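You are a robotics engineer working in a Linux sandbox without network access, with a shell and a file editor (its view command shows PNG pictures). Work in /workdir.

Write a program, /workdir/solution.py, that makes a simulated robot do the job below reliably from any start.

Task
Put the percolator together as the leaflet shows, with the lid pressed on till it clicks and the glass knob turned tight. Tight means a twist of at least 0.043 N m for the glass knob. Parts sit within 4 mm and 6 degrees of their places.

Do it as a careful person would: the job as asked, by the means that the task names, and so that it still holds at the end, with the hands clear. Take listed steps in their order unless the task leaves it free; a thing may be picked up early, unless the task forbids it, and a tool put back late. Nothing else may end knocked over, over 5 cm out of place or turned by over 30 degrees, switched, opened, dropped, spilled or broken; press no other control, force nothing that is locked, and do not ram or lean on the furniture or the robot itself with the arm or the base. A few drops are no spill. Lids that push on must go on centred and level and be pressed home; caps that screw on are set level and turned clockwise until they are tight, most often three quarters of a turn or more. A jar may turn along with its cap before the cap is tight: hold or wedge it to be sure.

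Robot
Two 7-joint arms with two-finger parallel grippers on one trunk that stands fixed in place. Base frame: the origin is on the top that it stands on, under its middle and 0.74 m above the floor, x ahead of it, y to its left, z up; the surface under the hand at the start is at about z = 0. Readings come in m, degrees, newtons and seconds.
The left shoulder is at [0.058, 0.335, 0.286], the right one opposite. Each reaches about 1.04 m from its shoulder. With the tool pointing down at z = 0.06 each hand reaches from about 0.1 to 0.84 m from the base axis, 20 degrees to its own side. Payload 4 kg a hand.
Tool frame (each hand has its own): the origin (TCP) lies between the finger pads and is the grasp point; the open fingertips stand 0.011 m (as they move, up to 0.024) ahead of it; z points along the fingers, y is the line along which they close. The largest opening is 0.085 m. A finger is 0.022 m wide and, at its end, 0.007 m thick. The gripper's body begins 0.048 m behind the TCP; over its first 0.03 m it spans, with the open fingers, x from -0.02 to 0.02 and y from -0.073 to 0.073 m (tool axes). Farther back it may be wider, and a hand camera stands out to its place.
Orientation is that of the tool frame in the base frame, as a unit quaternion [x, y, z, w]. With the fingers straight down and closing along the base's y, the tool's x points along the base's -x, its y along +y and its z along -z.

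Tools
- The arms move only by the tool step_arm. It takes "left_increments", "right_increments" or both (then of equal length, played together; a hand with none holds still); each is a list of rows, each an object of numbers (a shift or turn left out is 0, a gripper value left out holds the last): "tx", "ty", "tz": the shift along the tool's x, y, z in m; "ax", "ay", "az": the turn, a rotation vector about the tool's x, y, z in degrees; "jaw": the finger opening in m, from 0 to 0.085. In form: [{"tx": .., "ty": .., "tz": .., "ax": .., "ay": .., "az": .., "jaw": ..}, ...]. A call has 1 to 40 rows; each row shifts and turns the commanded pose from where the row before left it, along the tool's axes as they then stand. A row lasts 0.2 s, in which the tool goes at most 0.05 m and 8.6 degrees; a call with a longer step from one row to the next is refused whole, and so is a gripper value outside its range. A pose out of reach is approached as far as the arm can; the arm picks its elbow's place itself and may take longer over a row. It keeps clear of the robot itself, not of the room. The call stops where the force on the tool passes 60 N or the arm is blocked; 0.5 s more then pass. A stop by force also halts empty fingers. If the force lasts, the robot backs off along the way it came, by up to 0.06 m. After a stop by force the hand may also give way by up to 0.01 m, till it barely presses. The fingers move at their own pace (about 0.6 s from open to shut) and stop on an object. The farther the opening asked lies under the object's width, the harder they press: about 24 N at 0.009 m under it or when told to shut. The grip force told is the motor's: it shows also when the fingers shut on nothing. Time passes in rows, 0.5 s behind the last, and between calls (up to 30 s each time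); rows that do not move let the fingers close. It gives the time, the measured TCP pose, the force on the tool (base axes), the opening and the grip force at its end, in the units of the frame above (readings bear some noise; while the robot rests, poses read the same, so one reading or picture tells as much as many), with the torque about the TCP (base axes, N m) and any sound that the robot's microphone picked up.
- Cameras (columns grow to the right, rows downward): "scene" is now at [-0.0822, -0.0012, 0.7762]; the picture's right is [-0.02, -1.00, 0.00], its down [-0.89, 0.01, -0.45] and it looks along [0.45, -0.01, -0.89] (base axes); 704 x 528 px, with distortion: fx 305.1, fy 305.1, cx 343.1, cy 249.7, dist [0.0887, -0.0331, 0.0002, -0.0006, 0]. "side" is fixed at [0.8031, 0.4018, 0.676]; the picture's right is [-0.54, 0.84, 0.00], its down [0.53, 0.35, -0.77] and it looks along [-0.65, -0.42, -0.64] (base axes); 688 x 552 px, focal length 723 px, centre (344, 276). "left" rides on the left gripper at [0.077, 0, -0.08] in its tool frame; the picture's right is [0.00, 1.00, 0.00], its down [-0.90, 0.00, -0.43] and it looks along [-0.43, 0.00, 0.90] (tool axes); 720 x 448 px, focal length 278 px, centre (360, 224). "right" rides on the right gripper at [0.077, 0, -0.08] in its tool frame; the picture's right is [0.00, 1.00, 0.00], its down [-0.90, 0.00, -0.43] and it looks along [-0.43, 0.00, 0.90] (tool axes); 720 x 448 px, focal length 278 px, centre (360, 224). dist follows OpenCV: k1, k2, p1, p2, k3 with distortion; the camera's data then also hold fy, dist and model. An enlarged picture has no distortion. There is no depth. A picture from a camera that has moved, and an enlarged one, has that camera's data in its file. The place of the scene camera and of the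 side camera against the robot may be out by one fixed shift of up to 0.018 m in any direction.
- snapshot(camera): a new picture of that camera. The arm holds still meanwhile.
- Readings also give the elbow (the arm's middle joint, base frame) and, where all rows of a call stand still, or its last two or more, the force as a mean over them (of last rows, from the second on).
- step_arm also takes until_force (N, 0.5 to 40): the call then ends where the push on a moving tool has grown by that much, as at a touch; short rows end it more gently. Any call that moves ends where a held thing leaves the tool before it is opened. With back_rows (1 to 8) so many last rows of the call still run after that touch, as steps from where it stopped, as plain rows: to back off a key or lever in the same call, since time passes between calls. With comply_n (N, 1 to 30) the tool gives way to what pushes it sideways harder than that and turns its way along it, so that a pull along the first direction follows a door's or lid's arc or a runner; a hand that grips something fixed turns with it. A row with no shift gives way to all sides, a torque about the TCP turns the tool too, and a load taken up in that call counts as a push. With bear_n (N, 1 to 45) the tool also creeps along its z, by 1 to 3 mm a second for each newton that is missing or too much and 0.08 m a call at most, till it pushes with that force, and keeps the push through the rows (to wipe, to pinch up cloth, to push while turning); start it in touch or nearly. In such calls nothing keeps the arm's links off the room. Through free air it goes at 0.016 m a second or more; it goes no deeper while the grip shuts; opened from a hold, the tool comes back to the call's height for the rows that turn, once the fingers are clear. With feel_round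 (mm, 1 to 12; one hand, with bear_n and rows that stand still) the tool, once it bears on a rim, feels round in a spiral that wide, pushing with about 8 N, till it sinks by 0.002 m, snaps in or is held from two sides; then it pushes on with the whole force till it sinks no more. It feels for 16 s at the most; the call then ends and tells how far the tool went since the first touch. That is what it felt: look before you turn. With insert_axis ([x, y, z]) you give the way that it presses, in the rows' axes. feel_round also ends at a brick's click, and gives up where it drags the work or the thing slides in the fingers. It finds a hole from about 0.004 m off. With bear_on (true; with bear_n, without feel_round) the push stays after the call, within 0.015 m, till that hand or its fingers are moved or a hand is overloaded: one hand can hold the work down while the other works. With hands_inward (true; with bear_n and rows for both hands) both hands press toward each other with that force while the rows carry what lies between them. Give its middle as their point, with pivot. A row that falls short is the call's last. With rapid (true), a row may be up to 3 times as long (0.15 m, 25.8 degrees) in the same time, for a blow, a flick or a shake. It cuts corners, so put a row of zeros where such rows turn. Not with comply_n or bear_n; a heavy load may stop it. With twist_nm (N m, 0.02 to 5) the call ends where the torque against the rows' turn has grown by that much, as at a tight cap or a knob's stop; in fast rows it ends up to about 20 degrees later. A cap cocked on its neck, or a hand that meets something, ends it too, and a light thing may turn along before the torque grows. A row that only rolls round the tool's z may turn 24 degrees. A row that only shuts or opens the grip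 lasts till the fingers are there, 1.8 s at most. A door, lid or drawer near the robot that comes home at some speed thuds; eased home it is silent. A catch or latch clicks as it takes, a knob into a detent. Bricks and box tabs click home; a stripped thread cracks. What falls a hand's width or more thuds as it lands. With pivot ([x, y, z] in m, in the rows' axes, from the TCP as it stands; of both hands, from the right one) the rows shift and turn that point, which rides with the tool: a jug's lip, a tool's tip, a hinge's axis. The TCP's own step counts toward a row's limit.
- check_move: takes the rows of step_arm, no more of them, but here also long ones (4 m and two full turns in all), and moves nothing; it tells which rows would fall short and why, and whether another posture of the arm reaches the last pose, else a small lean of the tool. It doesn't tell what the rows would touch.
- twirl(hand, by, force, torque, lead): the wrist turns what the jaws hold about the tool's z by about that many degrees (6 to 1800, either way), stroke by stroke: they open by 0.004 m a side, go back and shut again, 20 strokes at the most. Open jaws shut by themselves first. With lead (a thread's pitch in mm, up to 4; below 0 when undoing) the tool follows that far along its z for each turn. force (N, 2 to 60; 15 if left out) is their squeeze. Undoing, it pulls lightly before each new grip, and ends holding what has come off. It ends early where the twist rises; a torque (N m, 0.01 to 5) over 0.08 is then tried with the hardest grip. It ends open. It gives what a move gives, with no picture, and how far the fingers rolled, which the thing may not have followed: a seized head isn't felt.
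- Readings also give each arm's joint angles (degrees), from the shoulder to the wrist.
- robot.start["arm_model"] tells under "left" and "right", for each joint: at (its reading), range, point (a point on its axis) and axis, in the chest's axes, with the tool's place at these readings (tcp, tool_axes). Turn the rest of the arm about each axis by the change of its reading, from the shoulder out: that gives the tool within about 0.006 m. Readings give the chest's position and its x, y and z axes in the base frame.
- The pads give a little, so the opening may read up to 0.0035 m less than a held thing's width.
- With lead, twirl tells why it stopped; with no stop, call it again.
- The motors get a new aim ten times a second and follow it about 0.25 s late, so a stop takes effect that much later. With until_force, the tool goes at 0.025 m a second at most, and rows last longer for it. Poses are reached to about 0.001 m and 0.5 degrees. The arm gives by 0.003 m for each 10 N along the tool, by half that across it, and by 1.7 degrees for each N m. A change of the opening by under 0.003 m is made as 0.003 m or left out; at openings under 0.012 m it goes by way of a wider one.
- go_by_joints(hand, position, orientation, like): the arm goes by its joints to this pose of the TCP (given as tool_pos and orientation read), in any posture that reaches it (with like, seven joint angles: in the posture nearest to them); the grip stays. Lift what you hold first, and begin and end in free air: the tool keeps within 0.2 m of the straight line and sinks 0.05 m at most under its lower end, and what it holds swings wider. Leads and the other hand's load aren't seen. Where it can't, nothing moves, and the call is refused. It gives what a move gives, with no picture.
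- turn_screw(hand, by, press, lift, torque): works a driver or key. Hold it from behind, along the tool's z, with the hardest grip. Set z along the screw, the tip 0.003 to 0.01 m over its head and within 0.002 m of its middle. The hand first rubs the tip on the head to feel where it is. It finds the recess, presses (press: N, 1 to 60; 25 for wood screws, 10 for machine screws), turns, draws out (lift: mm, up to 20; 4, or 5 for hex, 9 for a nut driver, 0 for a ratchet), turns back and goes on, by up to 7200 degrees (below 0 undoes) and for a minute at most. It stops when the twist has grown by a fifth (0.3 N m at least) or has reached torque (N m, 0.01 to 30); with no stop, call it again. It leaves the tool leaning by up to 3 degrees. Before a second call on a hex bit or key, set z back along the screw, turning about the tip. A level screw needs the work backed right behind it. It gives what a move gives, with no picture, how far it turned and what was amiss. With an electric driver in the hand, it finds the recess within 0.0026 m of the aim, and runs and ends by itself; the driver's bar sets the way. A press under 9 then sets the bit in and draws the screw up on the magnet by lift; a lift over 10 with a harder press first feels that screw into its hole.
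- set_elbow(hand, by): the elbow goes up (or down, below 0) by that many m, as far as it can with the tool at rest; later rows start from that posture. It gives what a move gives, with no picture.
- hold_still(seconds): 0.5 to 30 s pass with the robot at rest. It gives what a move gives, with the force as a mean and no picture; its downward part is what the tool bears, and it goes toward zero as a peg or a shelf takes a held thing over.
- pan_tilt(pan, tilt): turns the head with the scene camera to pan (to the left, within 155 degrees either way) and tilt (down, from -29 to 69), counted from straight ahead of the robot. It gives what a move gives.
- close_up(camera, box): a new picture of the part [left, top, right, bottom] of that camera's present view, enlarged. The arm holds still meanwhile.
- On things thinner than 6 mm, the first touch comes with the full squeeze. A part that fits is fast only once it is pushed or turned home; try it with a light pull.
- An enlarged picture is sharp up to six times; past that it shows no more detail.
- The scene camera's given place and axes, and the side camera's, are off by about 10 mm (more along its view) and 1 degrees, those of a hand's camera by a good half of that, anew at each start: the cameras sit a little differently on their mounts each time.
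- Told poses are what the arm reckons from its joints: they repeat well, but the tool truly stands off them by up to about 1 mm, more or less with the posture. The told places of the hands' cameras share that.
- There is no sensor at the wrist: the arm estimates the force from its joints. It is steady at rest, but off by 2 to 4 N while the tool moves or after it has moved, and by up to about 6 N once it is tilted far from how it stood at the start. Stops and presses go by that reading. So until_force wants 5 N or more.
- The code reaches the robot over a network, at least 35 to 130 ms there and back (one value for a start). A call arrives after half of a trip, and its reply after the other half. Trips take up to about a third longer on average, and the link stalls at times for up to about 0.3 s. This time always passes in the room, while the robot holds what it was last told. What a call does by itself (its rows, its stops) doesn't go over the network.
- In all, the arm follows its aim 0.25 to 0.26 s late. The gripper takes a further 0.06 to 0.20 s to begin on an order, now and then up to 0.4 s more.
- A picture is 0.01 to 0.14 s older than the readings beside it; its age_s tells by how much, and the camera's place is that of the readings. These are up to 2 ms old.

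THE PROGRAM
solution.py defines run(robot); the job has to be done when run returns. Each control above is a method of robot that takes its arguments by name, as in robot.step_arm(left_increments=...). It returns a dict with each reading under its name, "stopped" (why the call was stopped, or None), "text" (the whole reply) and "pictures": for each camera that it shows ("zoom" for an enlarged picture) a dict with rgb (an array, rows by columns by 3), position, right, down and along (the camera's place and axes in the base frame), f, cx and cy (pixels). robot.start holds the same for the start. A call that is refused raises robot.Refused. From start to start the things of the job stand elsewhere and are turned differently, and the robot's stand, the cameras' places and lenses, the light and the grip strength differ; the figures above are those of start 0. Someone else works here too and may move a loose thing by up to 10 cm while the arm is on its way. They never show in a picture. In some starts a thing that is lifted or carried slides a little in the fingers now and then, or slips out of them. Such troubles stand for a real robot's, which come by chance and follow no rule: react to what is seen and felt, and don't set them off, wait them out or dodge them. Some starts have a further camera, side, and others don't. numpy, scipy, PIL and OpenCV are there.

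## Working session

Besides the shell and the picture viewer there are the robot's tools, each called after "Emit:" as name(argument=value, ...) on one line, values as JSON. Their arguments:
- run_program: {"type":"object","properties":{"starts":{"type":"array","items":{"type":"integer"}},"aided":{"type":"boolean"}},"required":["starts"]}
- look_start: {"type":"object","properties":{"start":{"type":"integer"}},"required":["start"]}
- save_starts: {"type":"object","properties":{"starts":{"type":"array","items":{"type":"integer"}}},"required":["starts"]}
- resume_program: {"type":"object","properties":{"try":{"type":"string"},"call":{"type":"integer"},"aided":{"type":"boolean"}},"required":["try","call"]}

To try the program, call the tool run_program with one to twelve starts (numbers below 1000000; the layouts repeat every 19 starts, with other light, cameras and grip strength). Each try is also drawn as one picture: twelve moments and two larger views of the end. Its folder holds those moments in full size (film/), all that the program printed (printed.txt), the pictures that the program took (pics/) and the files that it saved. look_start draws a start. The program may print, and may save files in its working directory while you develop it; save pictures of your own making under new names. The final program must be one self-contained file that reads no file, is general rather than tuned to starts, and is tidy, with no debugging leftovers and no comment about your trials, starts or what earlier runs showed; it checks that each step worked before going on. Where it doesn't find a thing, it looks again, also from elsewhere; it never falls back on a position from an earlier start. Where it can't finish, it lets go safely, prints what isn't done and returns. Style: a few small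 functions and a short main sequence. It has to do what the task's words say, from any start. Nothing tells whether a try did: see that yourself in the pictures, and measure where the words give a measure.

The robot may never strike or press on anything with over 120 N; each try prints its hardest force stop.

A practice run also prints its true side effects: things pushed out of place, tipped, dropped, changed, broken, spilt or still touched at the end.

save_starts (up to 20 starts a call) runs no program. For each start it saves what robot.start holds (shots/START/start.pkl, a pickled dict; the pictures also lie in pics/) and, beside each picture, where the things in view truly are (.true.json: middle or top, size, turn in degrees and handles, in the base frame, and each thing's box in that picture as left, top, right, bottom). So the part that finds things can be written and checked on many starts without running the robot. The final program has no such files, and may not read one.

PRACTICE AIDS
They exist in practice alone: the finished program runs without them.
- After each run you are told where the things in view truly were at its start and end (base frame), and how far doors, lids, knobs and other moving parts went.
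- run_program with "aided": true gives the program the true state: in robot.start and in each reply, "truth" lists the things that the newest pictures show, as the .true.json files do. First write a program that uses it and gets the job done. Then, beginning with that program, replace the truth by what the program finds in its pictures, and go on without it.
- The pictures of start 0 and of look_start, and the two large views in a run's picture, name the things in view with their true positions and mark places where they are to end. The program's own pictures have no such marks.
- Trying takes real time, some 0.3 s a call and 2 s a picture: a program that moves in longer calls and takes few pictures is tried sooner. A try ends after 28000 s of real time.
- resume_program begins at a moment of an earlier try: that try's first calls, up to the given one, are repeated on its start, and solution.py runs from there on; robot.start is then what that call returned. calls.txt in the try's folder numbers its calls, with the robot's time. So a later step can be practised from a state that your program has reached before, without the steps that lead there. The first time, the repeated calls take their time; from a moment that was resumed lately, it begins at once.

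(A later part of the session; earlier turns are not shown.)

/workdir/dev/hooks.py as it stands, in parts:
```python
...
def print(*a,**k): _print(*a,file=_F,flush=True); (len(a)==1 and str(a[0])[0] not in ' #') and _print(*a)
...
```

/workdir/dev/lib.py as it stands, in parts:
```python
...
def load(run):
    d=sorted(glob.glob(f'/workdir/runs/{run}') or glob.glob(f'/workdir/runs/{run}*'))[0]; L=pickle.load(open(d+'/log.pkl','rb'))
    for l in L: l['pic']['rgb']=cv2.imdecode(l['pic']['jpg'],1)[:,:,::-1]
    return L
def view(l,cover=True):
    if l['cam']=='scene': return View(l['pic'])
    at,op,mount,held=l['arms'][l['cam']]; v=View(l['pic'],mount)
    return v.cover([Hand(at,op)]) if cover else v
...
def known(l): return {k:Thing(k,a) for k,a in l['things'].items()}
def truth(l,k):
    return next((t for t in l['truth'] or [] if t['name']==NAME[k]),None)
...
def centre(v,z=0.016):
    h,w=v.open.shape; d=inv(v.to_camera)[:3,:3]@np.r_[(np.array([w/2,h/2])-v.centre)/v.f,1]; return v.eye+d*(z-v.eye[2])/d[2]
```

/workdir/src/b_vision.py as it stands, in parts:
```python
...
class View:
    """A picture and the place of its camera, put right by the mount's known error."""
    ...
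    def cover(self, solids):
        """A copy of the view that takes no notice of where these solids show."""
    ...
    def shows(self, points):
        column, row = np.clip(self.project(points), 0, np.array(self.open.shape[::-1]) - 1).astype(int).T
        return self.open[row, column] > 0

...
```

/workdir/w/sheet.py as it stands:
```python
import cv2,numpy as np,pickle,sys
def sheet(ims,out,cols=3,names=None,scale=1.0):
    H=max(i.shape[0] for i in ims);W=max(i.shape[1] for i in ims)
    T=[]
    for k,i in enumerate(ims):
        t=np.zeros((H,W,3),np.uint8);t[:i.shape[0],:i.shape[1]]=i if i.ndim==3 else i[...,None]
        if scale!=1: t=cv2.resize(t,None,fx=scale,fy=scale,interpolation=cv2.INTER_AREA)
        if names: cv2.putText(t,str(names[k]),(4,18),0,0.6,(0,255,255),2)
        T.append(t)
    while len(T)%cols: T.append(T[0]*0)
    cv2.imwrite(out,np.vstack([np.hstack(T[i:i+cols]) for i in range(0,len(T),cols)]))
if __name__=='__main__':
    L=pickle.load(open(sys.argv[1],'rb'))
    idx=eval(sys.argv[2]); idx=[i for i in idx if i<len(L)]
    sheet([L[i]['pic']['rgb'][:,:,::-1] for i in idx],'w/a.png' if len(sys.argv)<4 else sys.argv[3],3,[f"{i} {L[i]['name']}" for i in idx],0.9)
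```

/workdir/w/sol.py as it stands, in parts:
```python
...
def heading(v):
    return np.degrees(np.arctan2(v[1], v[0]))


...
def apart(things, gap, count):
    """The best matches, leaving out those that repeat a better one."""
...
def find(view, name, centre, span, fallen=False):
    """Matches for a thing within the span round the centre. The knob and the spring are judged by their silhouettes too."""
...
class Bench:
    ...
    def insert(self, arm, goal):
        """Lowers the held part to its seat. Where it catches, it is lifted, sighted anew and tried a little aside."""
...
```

```bash
cd /workdir && python3 - <<'EOF'
import cv2,glob,numpy as np
ims=[]
for s in (61,62,59,65,66,60):
    f=sorted(glob.glob(f'runs/025_start{s}/film/*.png'))[-1]; im=cv2.imread(f)[110:370,150:550]; im=cv2.resize(im,None,fx=1.6,fy=1.6,interpolation=cv2.INTER_CUBIC); cv2.putText(im,str(s),(5,30),0,1,(0,0,255),2); ims.append(im)
cv2.imwrite('w/a.png',np.vstack([np.hstack(ims[:3]),np.hstack(ims[3:])]))
EOF
echo == 62; awk '/TEST/,0' runs/025_start62/dev.txt | grep -v -E "leaflet|fittings|^      (pot|basket|lid|filter|spreader|knob|spring)|survey" | cut -c1-150 | head -40; echo == 59;  awk '/TEST: dropped the basket/,0' runs/025_start59/dev.txt | cut -c1-190 | head -24; tail -3 runs/025_start59/dev.txt;  grep -A1 -E "in_place.*spring" runs/025_start60/dev.txt
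```

```text
== 62
TEST: dropped the stem
## put_in ('stem',) call 72 t 134 pic 31
 in_place[33] NO rel [0.5, -0.5, 1.2] ev [0.11, 0.13] stem m0.14 [352.2, 52.8, 5.2] t0.6 err[-229.1, -194.9, 60.2] tt99
      stem m0.61 [370.5, -98.0, 29.4] t97.2 err[-209.8, -274.5, 4.5] tt99
 choose[40] NONE
the stem is not where it was seen
## put_in ('stem',) call 93 t 195 pic 45
 in_place[47] NO rel [1.5, 0.1, 1.1] ev [0.13, 0.13] stem m0.14 [352.5, 53.0, 5.1] t0.4 err[-228.1, -194.2, 60.1] tt99
   [101] UNWIND left [10.0, -3.9, 31.3, 98.0, 2.3, 85.2, 21.5] [-17.1, -2.6, 7.0, 97.4, 0.2, 85.2, 24.0]
      stem m0.59 [513.6, 256.7, 27.3] t98.9 err[1.6, -2.5, 0.4] tt99
 choose[54] NONE
 inspect[56] stem m0.35 [601.9, 251.3, 29.0] t97.9 err[1.4, -63.2, 3.2] tt99
 choose[56] NONE
no hand can take the stem as it lies
## put_in ('stem',) call 113 t 258 pic 57
 in_place[59] NO rel [0.2, -0.3, 0.5] ev [0.16, 0.13] stem m0.16 [352.1, 53.2, 4.5] t0.6 err[-229.5, -194.2, 59.5] tt99
      stem m0.59 [509.3, 254.6, 35.3] t100.6 err[-2.9, -4.3, 6.2] tt99
 choose[66] left grasp [-10.0, 29.0, 0.0] goal [400.0, 311.0, 27.0] [-90.0, 31.0, -0.0] aside band 1
 inspect[68] stem m0.41 [575.2, 207.8, 24.6] t95.6 err[-5.9, 31.4, 1.6] tt99
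 choose[68] left grasp [90.0, -36.0, 0.0] goal [393.0, 288.0, 132.0] [60.0, 60.0, -0.0] righted band 0
the stem has moved
## put_in ('stem',) call 140 t 332 pic 70
 choose[69] left grasp [90.0, -36.0, 0.0] goal [393.0, 288.0, 132.0] [60.0, 60.0, -0.0] righted band 0
the stem is not where it was seen
## put_in ('stem',) call 148 t 350 pic 74
 in_place[76] NO rel [0.7, -0.0, 3.5] ev [0.18, 0.16] stem m0.17 [351.9, 53.9, 7.5] t0.9 err[-229.0, -194.2, 62.5] tt99
      stem m0.59 [513.3, 256.9, 27.6] t98.9 err[1.3, -2.6, 0.6] tt99
 choose[83] NONE
 inspect[87] stem m0.37 [602.3, 251.5, 28.7] t97.5 err[1.9, -63.1, 3.5] tt99
 choose[87] NONE
no hand can take the stem as it lies
## put_in ('stem',) call 169 t 414 pic 88
 in_place[90] NO rel [0.6, -0.3, 2.0] ev [0.19, 0.12] stem m0.17 [352.4, 53.2, 6.0] t0.7 err[-229.1, -194.5, 61.0] tt99
   [177] UNWIND left [13.5, -4.0, 35.2, 97.9, 2.3, 85.5, 21.4] [-18.5, -2.8, 5.5, 97.5, 0.2, 85.0, 24.0]
      stem m0.59 [513.2, 256.7, 27.7] t99.0 err[1.2, -2.7, 0.7] tt99
 choose[97] NONE
the stem is not where it was seen
## put_in ('stem',) call 190 t 477 pic 101
 in_place[103] NO rel [0.6, -0.6, 1.2] ev [0.14, 0.12] stem m0.15 [352.4, 52.3, 5.2] t0.3 err[-229.0, -194.8, 60.2] tt99
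      stem m0.52 [350.9, 150.5, 27.2] t97.0 err[-231.9, -167.0, 2.6] tt99
== 59
TEST: dropped the basket
## put_in ('basket',) call 165 t 273 pic 61
 in_place[63] NO rel [1.6, -3.5, -1.9] ev [-0.03, 0.01] basket m0.08 [275.5, 97.3, 64.1] t0.9 err[-191.2, -105.5, 60.1] tt175
 survey[70] 
      leaflet m0.84 [609.6, 37.6, -1.0] t0.4
      pot m0.00 [274.1, 101.1, 0.0] t0.0 err[-0.3, -1.1, -0.5] tt0
      fittings m0.70 [274.1, 101.1, 0.0] t0.0
      basket m0.61 [157.5, -300.2, 45.5] t89.5 err[-330.8, -516.3, 16.7] tt175
      lid m0.86 [394.9, -222.5, 1.3] t0.2 err[5.9, -0.4, -6.7] tt0
      filter m0.91 [273.6, 416.1, 4.0] t0.9 err[-1.4, 2.0, -4.1] tt0
      spreader m0.85 [369.7, -59.9, 3.2] t0.4 err[2.7, 1.0, -4.8] tt0
      knob m0.71 [250.4, -216.8, 29.3] t122.0 err[3.7, -0.5, -2.9] tt0
 choose[70] NONE
   [182] SHORT right  arm can: row 4 (row 4: the arm would meet the robot's body; short by 0.026 m and 0.0 degrees)
   [183] SHORT right  arm can: row 1 (row 1: the arm would meet the robot's body; short by 0.025 m and 0.0 degrees)
   [184] SHORT right  arm can: row 1 (row 1: the arm would meet the robot's body; short by 0.025 m and 0.0 degrees)
the right arm fell short
## put_in ('basket',) call 187 t 324 pic 71
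 choose[70] NONE
   [190] SHORT right  arm can: row 5 (row 5: the arm would meet the robot's body; short by 0.025 m and 0.0 degrees)
   [191] SHORT right  arm can: row 1 (row 1: the arm would meet the robot's body; short by 0.026 m and 0.0 degrees)
   [192] SHORT right  arm can: row 1 (row 1: the arm would meet the robot's body; short by 0.026 m and 0.0 degrees)
the right arm fell short
## put_in ('basket',) call 195 t 335 pic 71
   JOINTS [ -90.  -27.  -96.   88.  -21.   25. -103.  -12.  -26.  -58.   71.   -2.
   61. -104.] [ 38.  39.  21. 145.  35.  93. 143.  59.  35.  32. 135.  31. 104. 134.]
calls 267 t 431.5
 in_place[57] ok rel [1.3, -0.4, 0.8] ev [0.39, 0.47] spring m0.52 [199.1, 21.8, 48.8] t0.8 err[-0.0, -0.2, 0.7] tt0
## put_in ('basket',) call 145 t 269 pic 58
```

View /workdir/w/a.png

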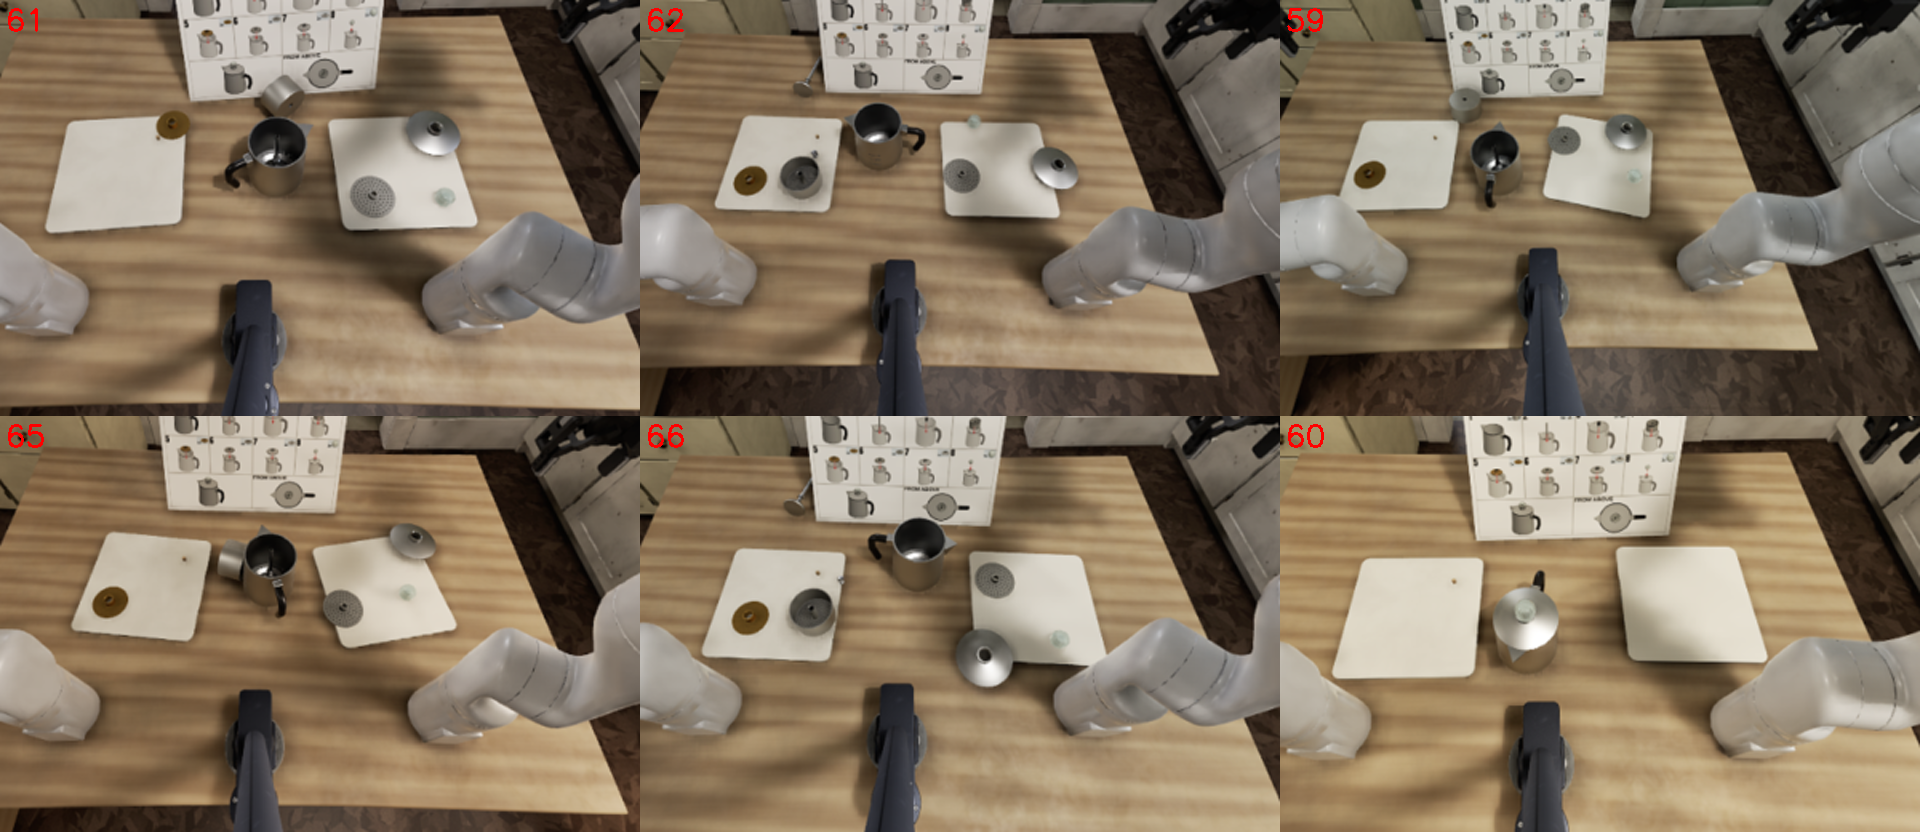

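```bash
cd /workdir && cat > /tmp/v.py <<'EOF'
import sys; sys.path.insert(0,'/workdir/dev')
from lib import *
ims=[]
for run,idx in (('025_start62',[55,56,67,68,69]),('025_start66',None)):
    L=load(run)
    if idx is None: idx=[i for i,l in enumerate(L) if l['name']=='inspect'][2:6]; print(idx)
    for i in idx:
        l=L[i]; v=view(l); vc=v.cover([t for k,t in known(l).items() if k!='stem'])
        im=l['pic']['rgb'][:,:,::-1].copy(); im[vc.open==0]=im[vc.open==0]*[1,.6,.6]; im=cv2.resize(im,(600,373)); cv2.putText(im,f'{run} {i} {l["cam"]}',(5,20),0,.6,(0,0,255),2); ims.append(im)
cv2.imwrite('/workdir/w/a.png',np.vstack([np.hstack(ims[k:k+3]) for k in (0,3,6)]))
EOF
python3 /tmp/v.py; for s in 60 64; do awk '/TEST: dropped the stem/,/put_in \(.spring/' runs/025_start$s/dev.txt | grep -v -E "leaflet|fittings|^      (pot|basket|lid|filter|spreader|knob|spring)|survey" | cut -c1-150; done
```

```text
[41, 42, 43, 44]
TEST: dropped the stem
   [72] UNWIND left [-101.2, -3.5, -70.7, 95.9, -3.7, 85.1, 30.9] [-27.6, -2.1, -3.1, 97.1, -0.1, 85.2, 24.4]
## put_in ('stem',) call 72 t 143 pic 31
 in_place[33] NO rel [0.0, 1.9, 3.2] ev [0.09, 0.15] stem m0.12 [198.1, 23.1, 7.2] t0.2 err[-263.9, -218.6, 7.2] tt0
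      stem m0.80 [459.4, 242.3, -0.2] t0.3 err[-2.4, 0.0, -0.2] tt0
 choose[40] left grasp [-16.0, -0.0, 0.0] goal [198.0, 21.0, 143.0] [-90.0, 0.0, -0.0] into pot band 0
 inspect[42] stem m0.81 [461.6, 241.3, 3.5] t0.4 err[0.2, -0.8, 3.5] tt0
 choose[42] left grasp [-18.0, -0.0, -0.0] goal [198.0, 21.0, 143.0] [-90.0, 0.0, -0.0] into pot band 0
 grip[43] stem m0.79 [461.5, 241.3, 0.6] t0.1 err[-0.4, -0.7, 0.6] tt0 w 0.0087 off [0.2, 0.5, 0.5]
 check_grip[45] shift [0.6, -1.0, -1.7] turn 0.2 stem m0.69 [198.5, 71.3, 155.7] t0.3 err[0.7, -1.0, 1.7] tt0
 sight[45] [198.8, 21.7, 129.0] rel pot [0.0, 0.0] m0.95 err[1.3, -0.6, -0.5] tt0
   [105] NOTE ['stopped in row 27 (left hand): the force on the tool changed by as much as was asked; the ']
 lower[45] off [0.9, -1.4, 4.2] foot 6.2 F [-0.6, -0.5, 1.6]
 in_place[48] ok rel [1.1, -1.2, 2.2] ev [0.71, 0.62] stem m0.66 [199.3, 20.3, 6.2] t0.0 err[0.3, -0.7, 2.2] tt0
## put_in ('spring',) call 113 t 222 pic 49
TEST: dropped the stem
## put_in ('stem',) call 72 t 130 pic 31
 in_place[33] NO rel [1.1, 1.6, 3.9] ev [0.19, 0.14] stem m0.17 [354.7, 8.7, 7.9] t0.2 err[-146.2, -294.5, 7.9] tt0
      stem m0.75 [504.2, 304.0, 1.7] t0.7 err[2.8, 0.2, 1.7] tt0
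 choose[40] left grasp [-2.0, 0.0, 1.0] goal [354.0, 7.0, 143.0] [-60.0, 0.0, -0.0] into pot band 0
 inspect[42] stem m0.74 [499.9, 303.0, 1.8] t0.5 err[-0.5, 0.0, 1.8] tt0
 choose[42] left grasp [1.0, -1.0, -0.0] goal [354.0, 7.0, 143.0] [-60.0, 0.0, -0.0] into pot band 0
 grip[43] stem m0.75 [499.8, 302.9, 1.3] t0.5 err[-0.6, -0.1, 1.3] tt0 w 0.0088 off [-0.2, 0.1, -0.2]
 check_grip[45] shift [0.8, -0.3, 0.3] turn 0.2 stem m0.73 [329.2, 50.2, 152.4] t0.2 err[-0.1, 0.2, 1.4] tt0
 sight[45] [353.6, 7.0, 129.0] rel pot [-0.0, 0.0] m0.97 err[-0.5, -0.3, -0.5] tt0
   [105] NOTE ['stopped in row 27 (left hand): the force on the tool changed by as much as was asked; the ']
 lower[45] off [-0.0, 0.3, 3.2] foot 5.2 F [-1.6, -0.5, 1.5]
 in_place[48] ok rel [-0.7, 0.3, 1.4] ev [0.7, 0.71] stem m0.70 [352.8, 7.5, 5.4] t0.1 err[-0.1, -0.5, 1.4] tt0
## put_in ('spring',) call 113 t 207 pic 49
```

View /workdir/w/a.png

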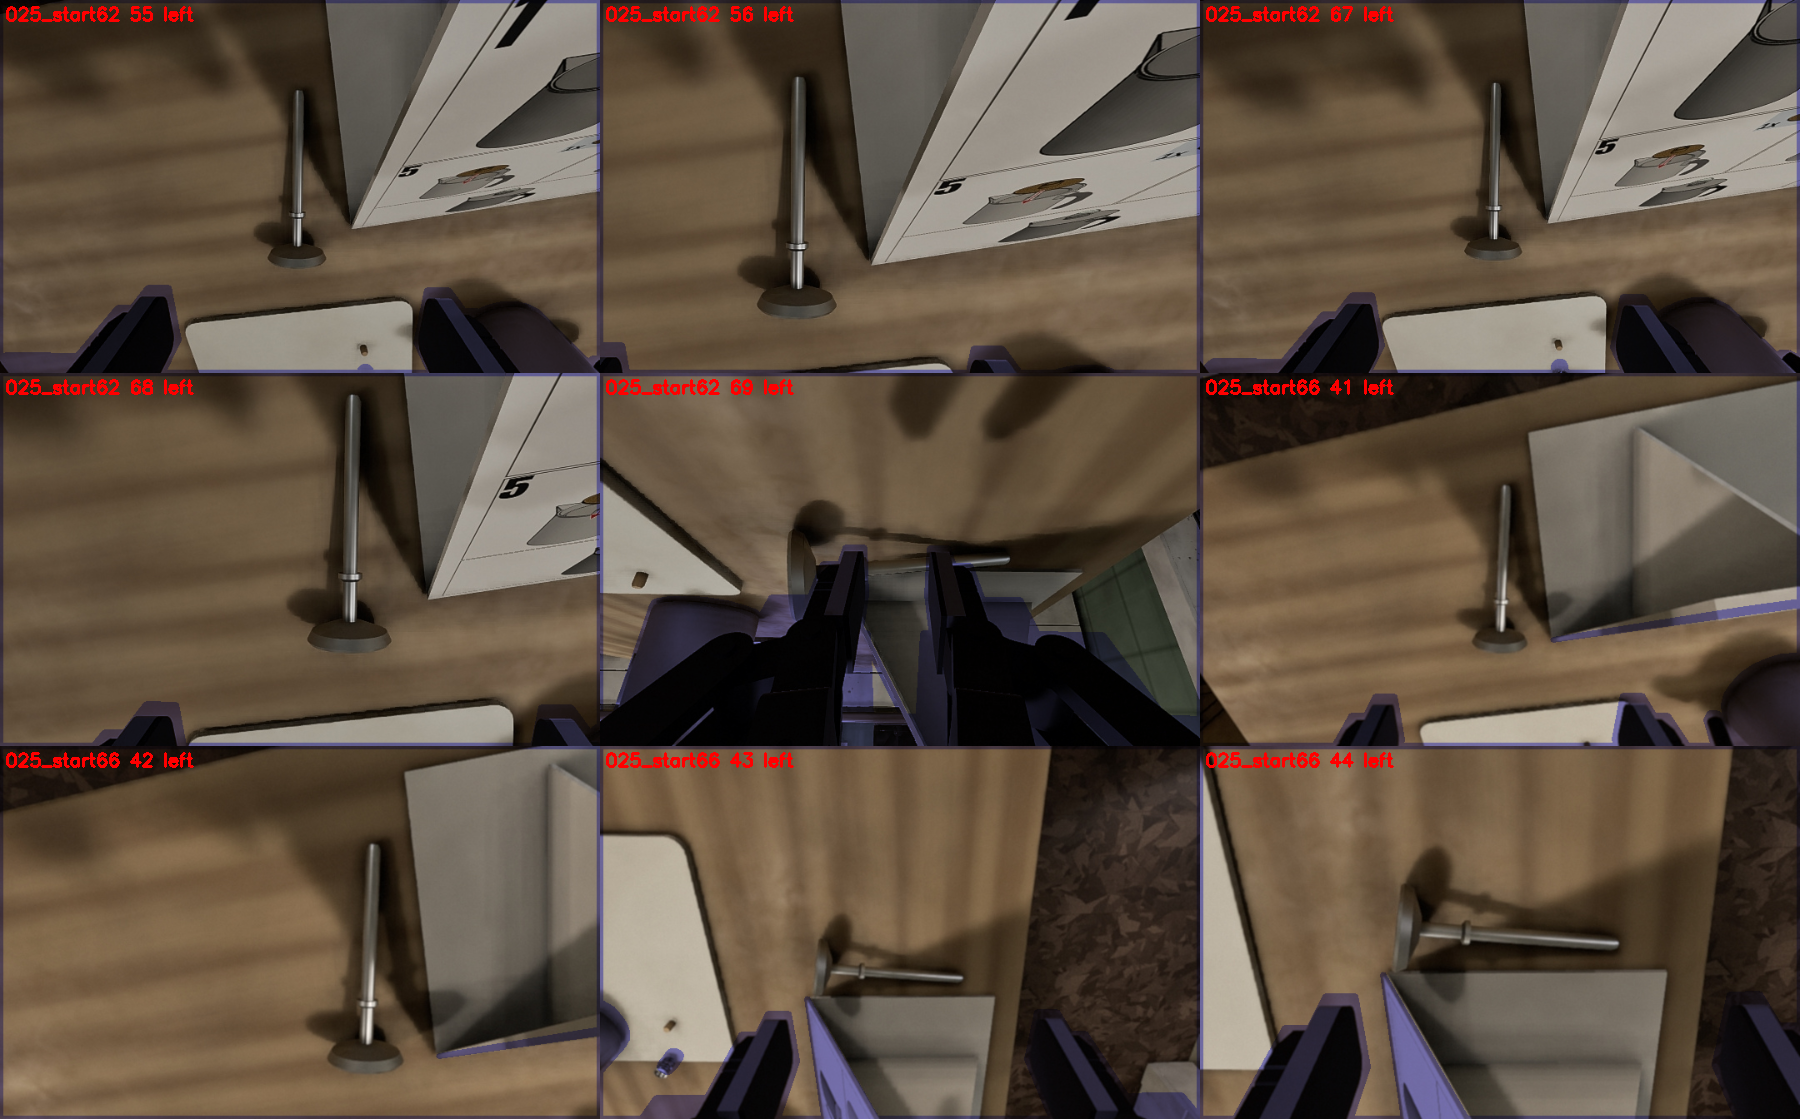

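```bash
cd /workdir && cat > dev/t_lying.py <<'EOF'
from lib import *
from multiprocessing import Pool
def cases():
    out=[]
    for run,name in (('025_start62','stem'),('025_start66','stem'),('025_start61','basket'),('025_start65','basket'),('025_start59','basket')):
        L=load(run); S=pickle.load(open(f'/workdir/runs/{run}/states.pkl','rb')); drift=S[max(S)]['drift']; n={'scene':0,'hand':0}
        c=np.array([t for l in L for t in [truth(l,name)] if t][-1]['centre'])
        first=next(i for i,l in enumerate(L) if truth(l,name) and norm(np.array(truth(l,name)['centre'])-c)<0.03)
        for i,l in enumerate(L):
            if i<first: continue
            if l['cam']=='scene' and l['name']=='survey' and n['scene']<6:
                v=View({**l['pic'],'position':l['pic']['position']+drift}); t=min(sol.TILES,key=lambda t:norm(t-centre(v)[:2]))
                if v.f<400: continue
                n['scene']+=1; out.append((run,i,name,v.cover([x for k,x in known(l).items() if k!=name and k in('pot','leaflet','fittings')]),np.array(t),0.2,c))
            if l['name']=='inspect' and n['hand']<6 and view(l).shows(c[None])[0]:
                n['hand']+=1; out.append((run,i,name,view(l).cover([x for k,x in known(l).items() if k!=name]),c+[0.01,-0.005,0],0.12 if n['hand']%2 else 0.015,c))
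    return out
C=cases()
def one(k):
    run,i,name,v,cen,span,c=C[k]; t0=time.time()
    F=apart(find(v,name,cen,span,True),0.02,3)
    return f'{run} {i} {span} '+' | '.join(f"{'OK ' if norm(t.middle-c)<0.012 else ''}m{t.match:.2f} t{t.tilt:.0f} h{heading(t.axis):.0f} e{norm(t.middle-c)*1e3:.0f}" for t in F)+f' {time.time()-t0:.0f}s'
with Pool(2) as p:
    for o in p.imap(one,[k for k in range(len(C)) if C[k][2] in sys.argv[1]]): print(o,flush=True)
EOF
cd dev; export OMP_NUM_THREADS=1 OPENBLAS_NUM_THREADS=1; time python3 t_lying.py stem,basket
```

```text
025_start62 34 0.2 m0.20 t98 h78 e353 | m0.16 t100 h68 e338 | m0.15 t99 h-165 e252 3s
025_start62 35 0.2 m0.64 t97 h89 e346 | m0.28 t98 h-70 e313 | m0.23 t97 h98 e380 3s
025_start62 36 0.2 m0.21 t98 h-176 e843 | m0.19 t99 h166 e697 | m0.17 t100 h-136 e640 3s
025_start62 37 0.2 OK m0.58 t99 h-10 e3 | OK m0.27 t99 h-0 e4 | m0.17 t98 h19 e201 3s
025_start62 38 0.2 m0.28 t98 h-58 e85 | m0.25 t99 h-75 e96 | m0.24 t97 h-77 e95 1s
025_start62 39 0.2 m0.25 t100 h-29 e624 | m0.24 t98 h-60 e799 | m0.17 t98 h10 e604 3s
025_start62 55 0.12 m0.35 t97 h-98 e64 | m0.32 t96 h88 e49 | m0.31 t98 h-97 e65 6s
025_start62 56 0.015 OK m0.60 t98 h-10 e2 | OK m0.20 t100 h-19 e7 | m0.15 t1 h164 e55 1s
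025_start62 67 0.12 m0.37 t95 h90 e49 | m0.33 t97 h-97 e66 | m0.29 t97 h97 e35 6s
025_start62 68 0.015 OK m0.60 t97 h-10 e2 | OK m0.22 t100 h-19 e11 | OK m0.19 t101 h-1 e10 1s
025_start62 70 0.12 m0.21 t97 h21 e94 | m0.19 t100 h-38 e28 | m0.18 t101 h96 e70 5s
025_start62 71 0.015 OK m0.45 t98 h-10 e1 | OK m0.27 t101 h-30 e12 | m0.11 t99 h-166 e21 1s
025_start66 34 0.2 m0.20 t99 h154 e236 | m0.19 t102 h-85 e358 | m0.17 t99 h69 e409 3s
025_start66 35 0.2 m0.29 t98 h-89 e320 | m0.23 t98 h87 e492 | m0.20 t99 h154 e236 3s
025_start66 36 0.2 m0.18 t100 h177 e824 | m0.17 t103 h-173 e823 | m0.15 t99 h-166 e814 3s
025_start66 37 0.2 OK m0.59 t98 h-12 e4 | m0.25 t99 h29 e174 | m0.24 t99 h20 e175 3s
025_start66 38 0.2 m0.16 t2 h-165 e111 | m0.15 t1 h-26 e106 0s
025_start66 39 0.2 m0.27 t100 h-30 e633 | m0.26 t98 h-20 e629 | m0.20 t97 h-40 e680 2s
025_start66 41 0.12 m0.42 t95 h88 e39 | m0.28 t97 h96 e39 | m0.25 t98 h-109 e78 5s
025_start66 42 0.015 OK m0.32 t99 h-11 e4 | m0.19 t100 h-1 e16 | m0.15 t1 h-156 e62 1s
025_start66 43 0.12 OK m0.43 t97 h-16 e7 | m0.30 t98 h-175 e44 | m0.28 t100 h-18 e23 4s
025_start66 44 0.015 OK m0.40 t98 h-10 e4 | OK m0.36 t99 h-19 e8 1s
025_start66 161 0.12 m0.40 t96 h87 e38 | m0.25 t100 h97 e45 6s
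025_start66 162 0.015 OK m0.32 t99 h-11 e4 | m0.20 t99 h-0 e17 | m0.16 t98 h175 e17 1s
025_start61 67 0.2 m0.53 t90 h154 e497 | m0.46 t90 h-30 e589 | m0.39 t88 h154 e548 3s
025_start61 68 0.2 m0.32 t89 h78 e152 | m0.31 t87 h97 e265 | m0.27 t88 h-97 e153 3s
025_start61 69 0.2 m0.48 t2 h-73 e279 | m0.47 t90 h31 e496 | m0.44 t178 h-43 e277 3s
025_start61 70 0.2 m0.45 t91 h105 e446 | m0.34 t89 h107 e468 | m0.27 t90 h-58 e600 3s
025_start61 71 0.2 m0.69 t85 h-66 e205 | m0.63 t85 h-66 e219 | m0.37 t89 h107 e208 1s
025_start61 72 0.2 m0.58 t90 h-116 e504 | m0.54 t90 h-116 e483 | m0.52 t89 h65 e523 2s
025_start61 74 0.12 OK m0.72 t90 h38 e3 | OK m0.54 t90 h-138 e7 | m0.52 t89 h0 e144 3s
025_start61 86 0.015 OK m0.70 t90 h38 e2 | OK m0.49 t90 h-137 e7 1s
025_start61 98 0.12 OK m0.71 t90 h38 e2 | m0.55 t89 h-0 e145 | OK m0.50 t89 h-137 e7 3s
025_start61 110 0.015 OK m0.73 t90 h38 e2 | OK m0.51 t89 h-137 e6 0s
025_start61 111 0.12 OK m0.76 t90 h38 e2 | m0.57 t88 h-49 e73 | OK m0.46 t90 h-138 e7 3s
025_start61 122 0.015 OK m0.67 t89 h39 e1 | OK m0.51 t90 h-137 e7 | OK m0.43 t89 h31 e9 1s
025_start65 67 0.2 m0.33 t88 h-30 e428 | m0.25 t86 h144 e429 | m0.23 t87 h148 e402 3s
025_start65 68 0.2 m0.43 t3 h-58 e253 | m0.39 t178 h-23 e253 | m0.27 t87 h-79 e198 3s
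025_start65 69 0.2 m0.47 t89 h-154 e443 | m0.45 t90 h31 e543 | m0.43 t2 h-15 e254 3s
025_start65 70 0.2 m0.53 t88 h-68 e598 | m0.42 t89 h108 e491 | m0.25 t88 h-59 e569 2s
025_start65 71 0.2 m0.16 t87 h-94 e277 | m0.14 t88 h10 e221 | m0.10 t87 h110 e216 1s
025_start65 72 0.2 m0.77 t90 h-117 e582 | m0.68 t90 h69 e672 3s
025_start59 64 0.2 m0.51 t89 h148 e353 | OK m0.49 t178 h171 e2 | m0.38 t88 h116 e35 3s
025_start59 65 0.2 m0.52 t2 h-75 e287 | m0.50 t90 h-98 e273 | m0.47 t86 h78 e273 3s
025_start59 66 0.2 m0.49 t89 h-148 e613 | m0.43 t87 h-143 e667 | m0.32 t82 h-145 e706 3s
025_start59 67 0.2 m0.60 t89 h-68 e439 | m0.58 t89 h-67 e423 | m0.47 t89 h-68 e333 2s
025_start59 68 0.2 m0.18 t86 h-2 e405 | m0.09 t87 h-95 e409 | m0.05 t86 h-97 e445 1s
025_start59 69 0.2 m0.66 t89 h-115 e618 | m0.53 t89 h-109 e636 | m0.37 t89 h66 e721 3s
real	1m5.833s
user	2m3.285s
sys	0m1.094s
```

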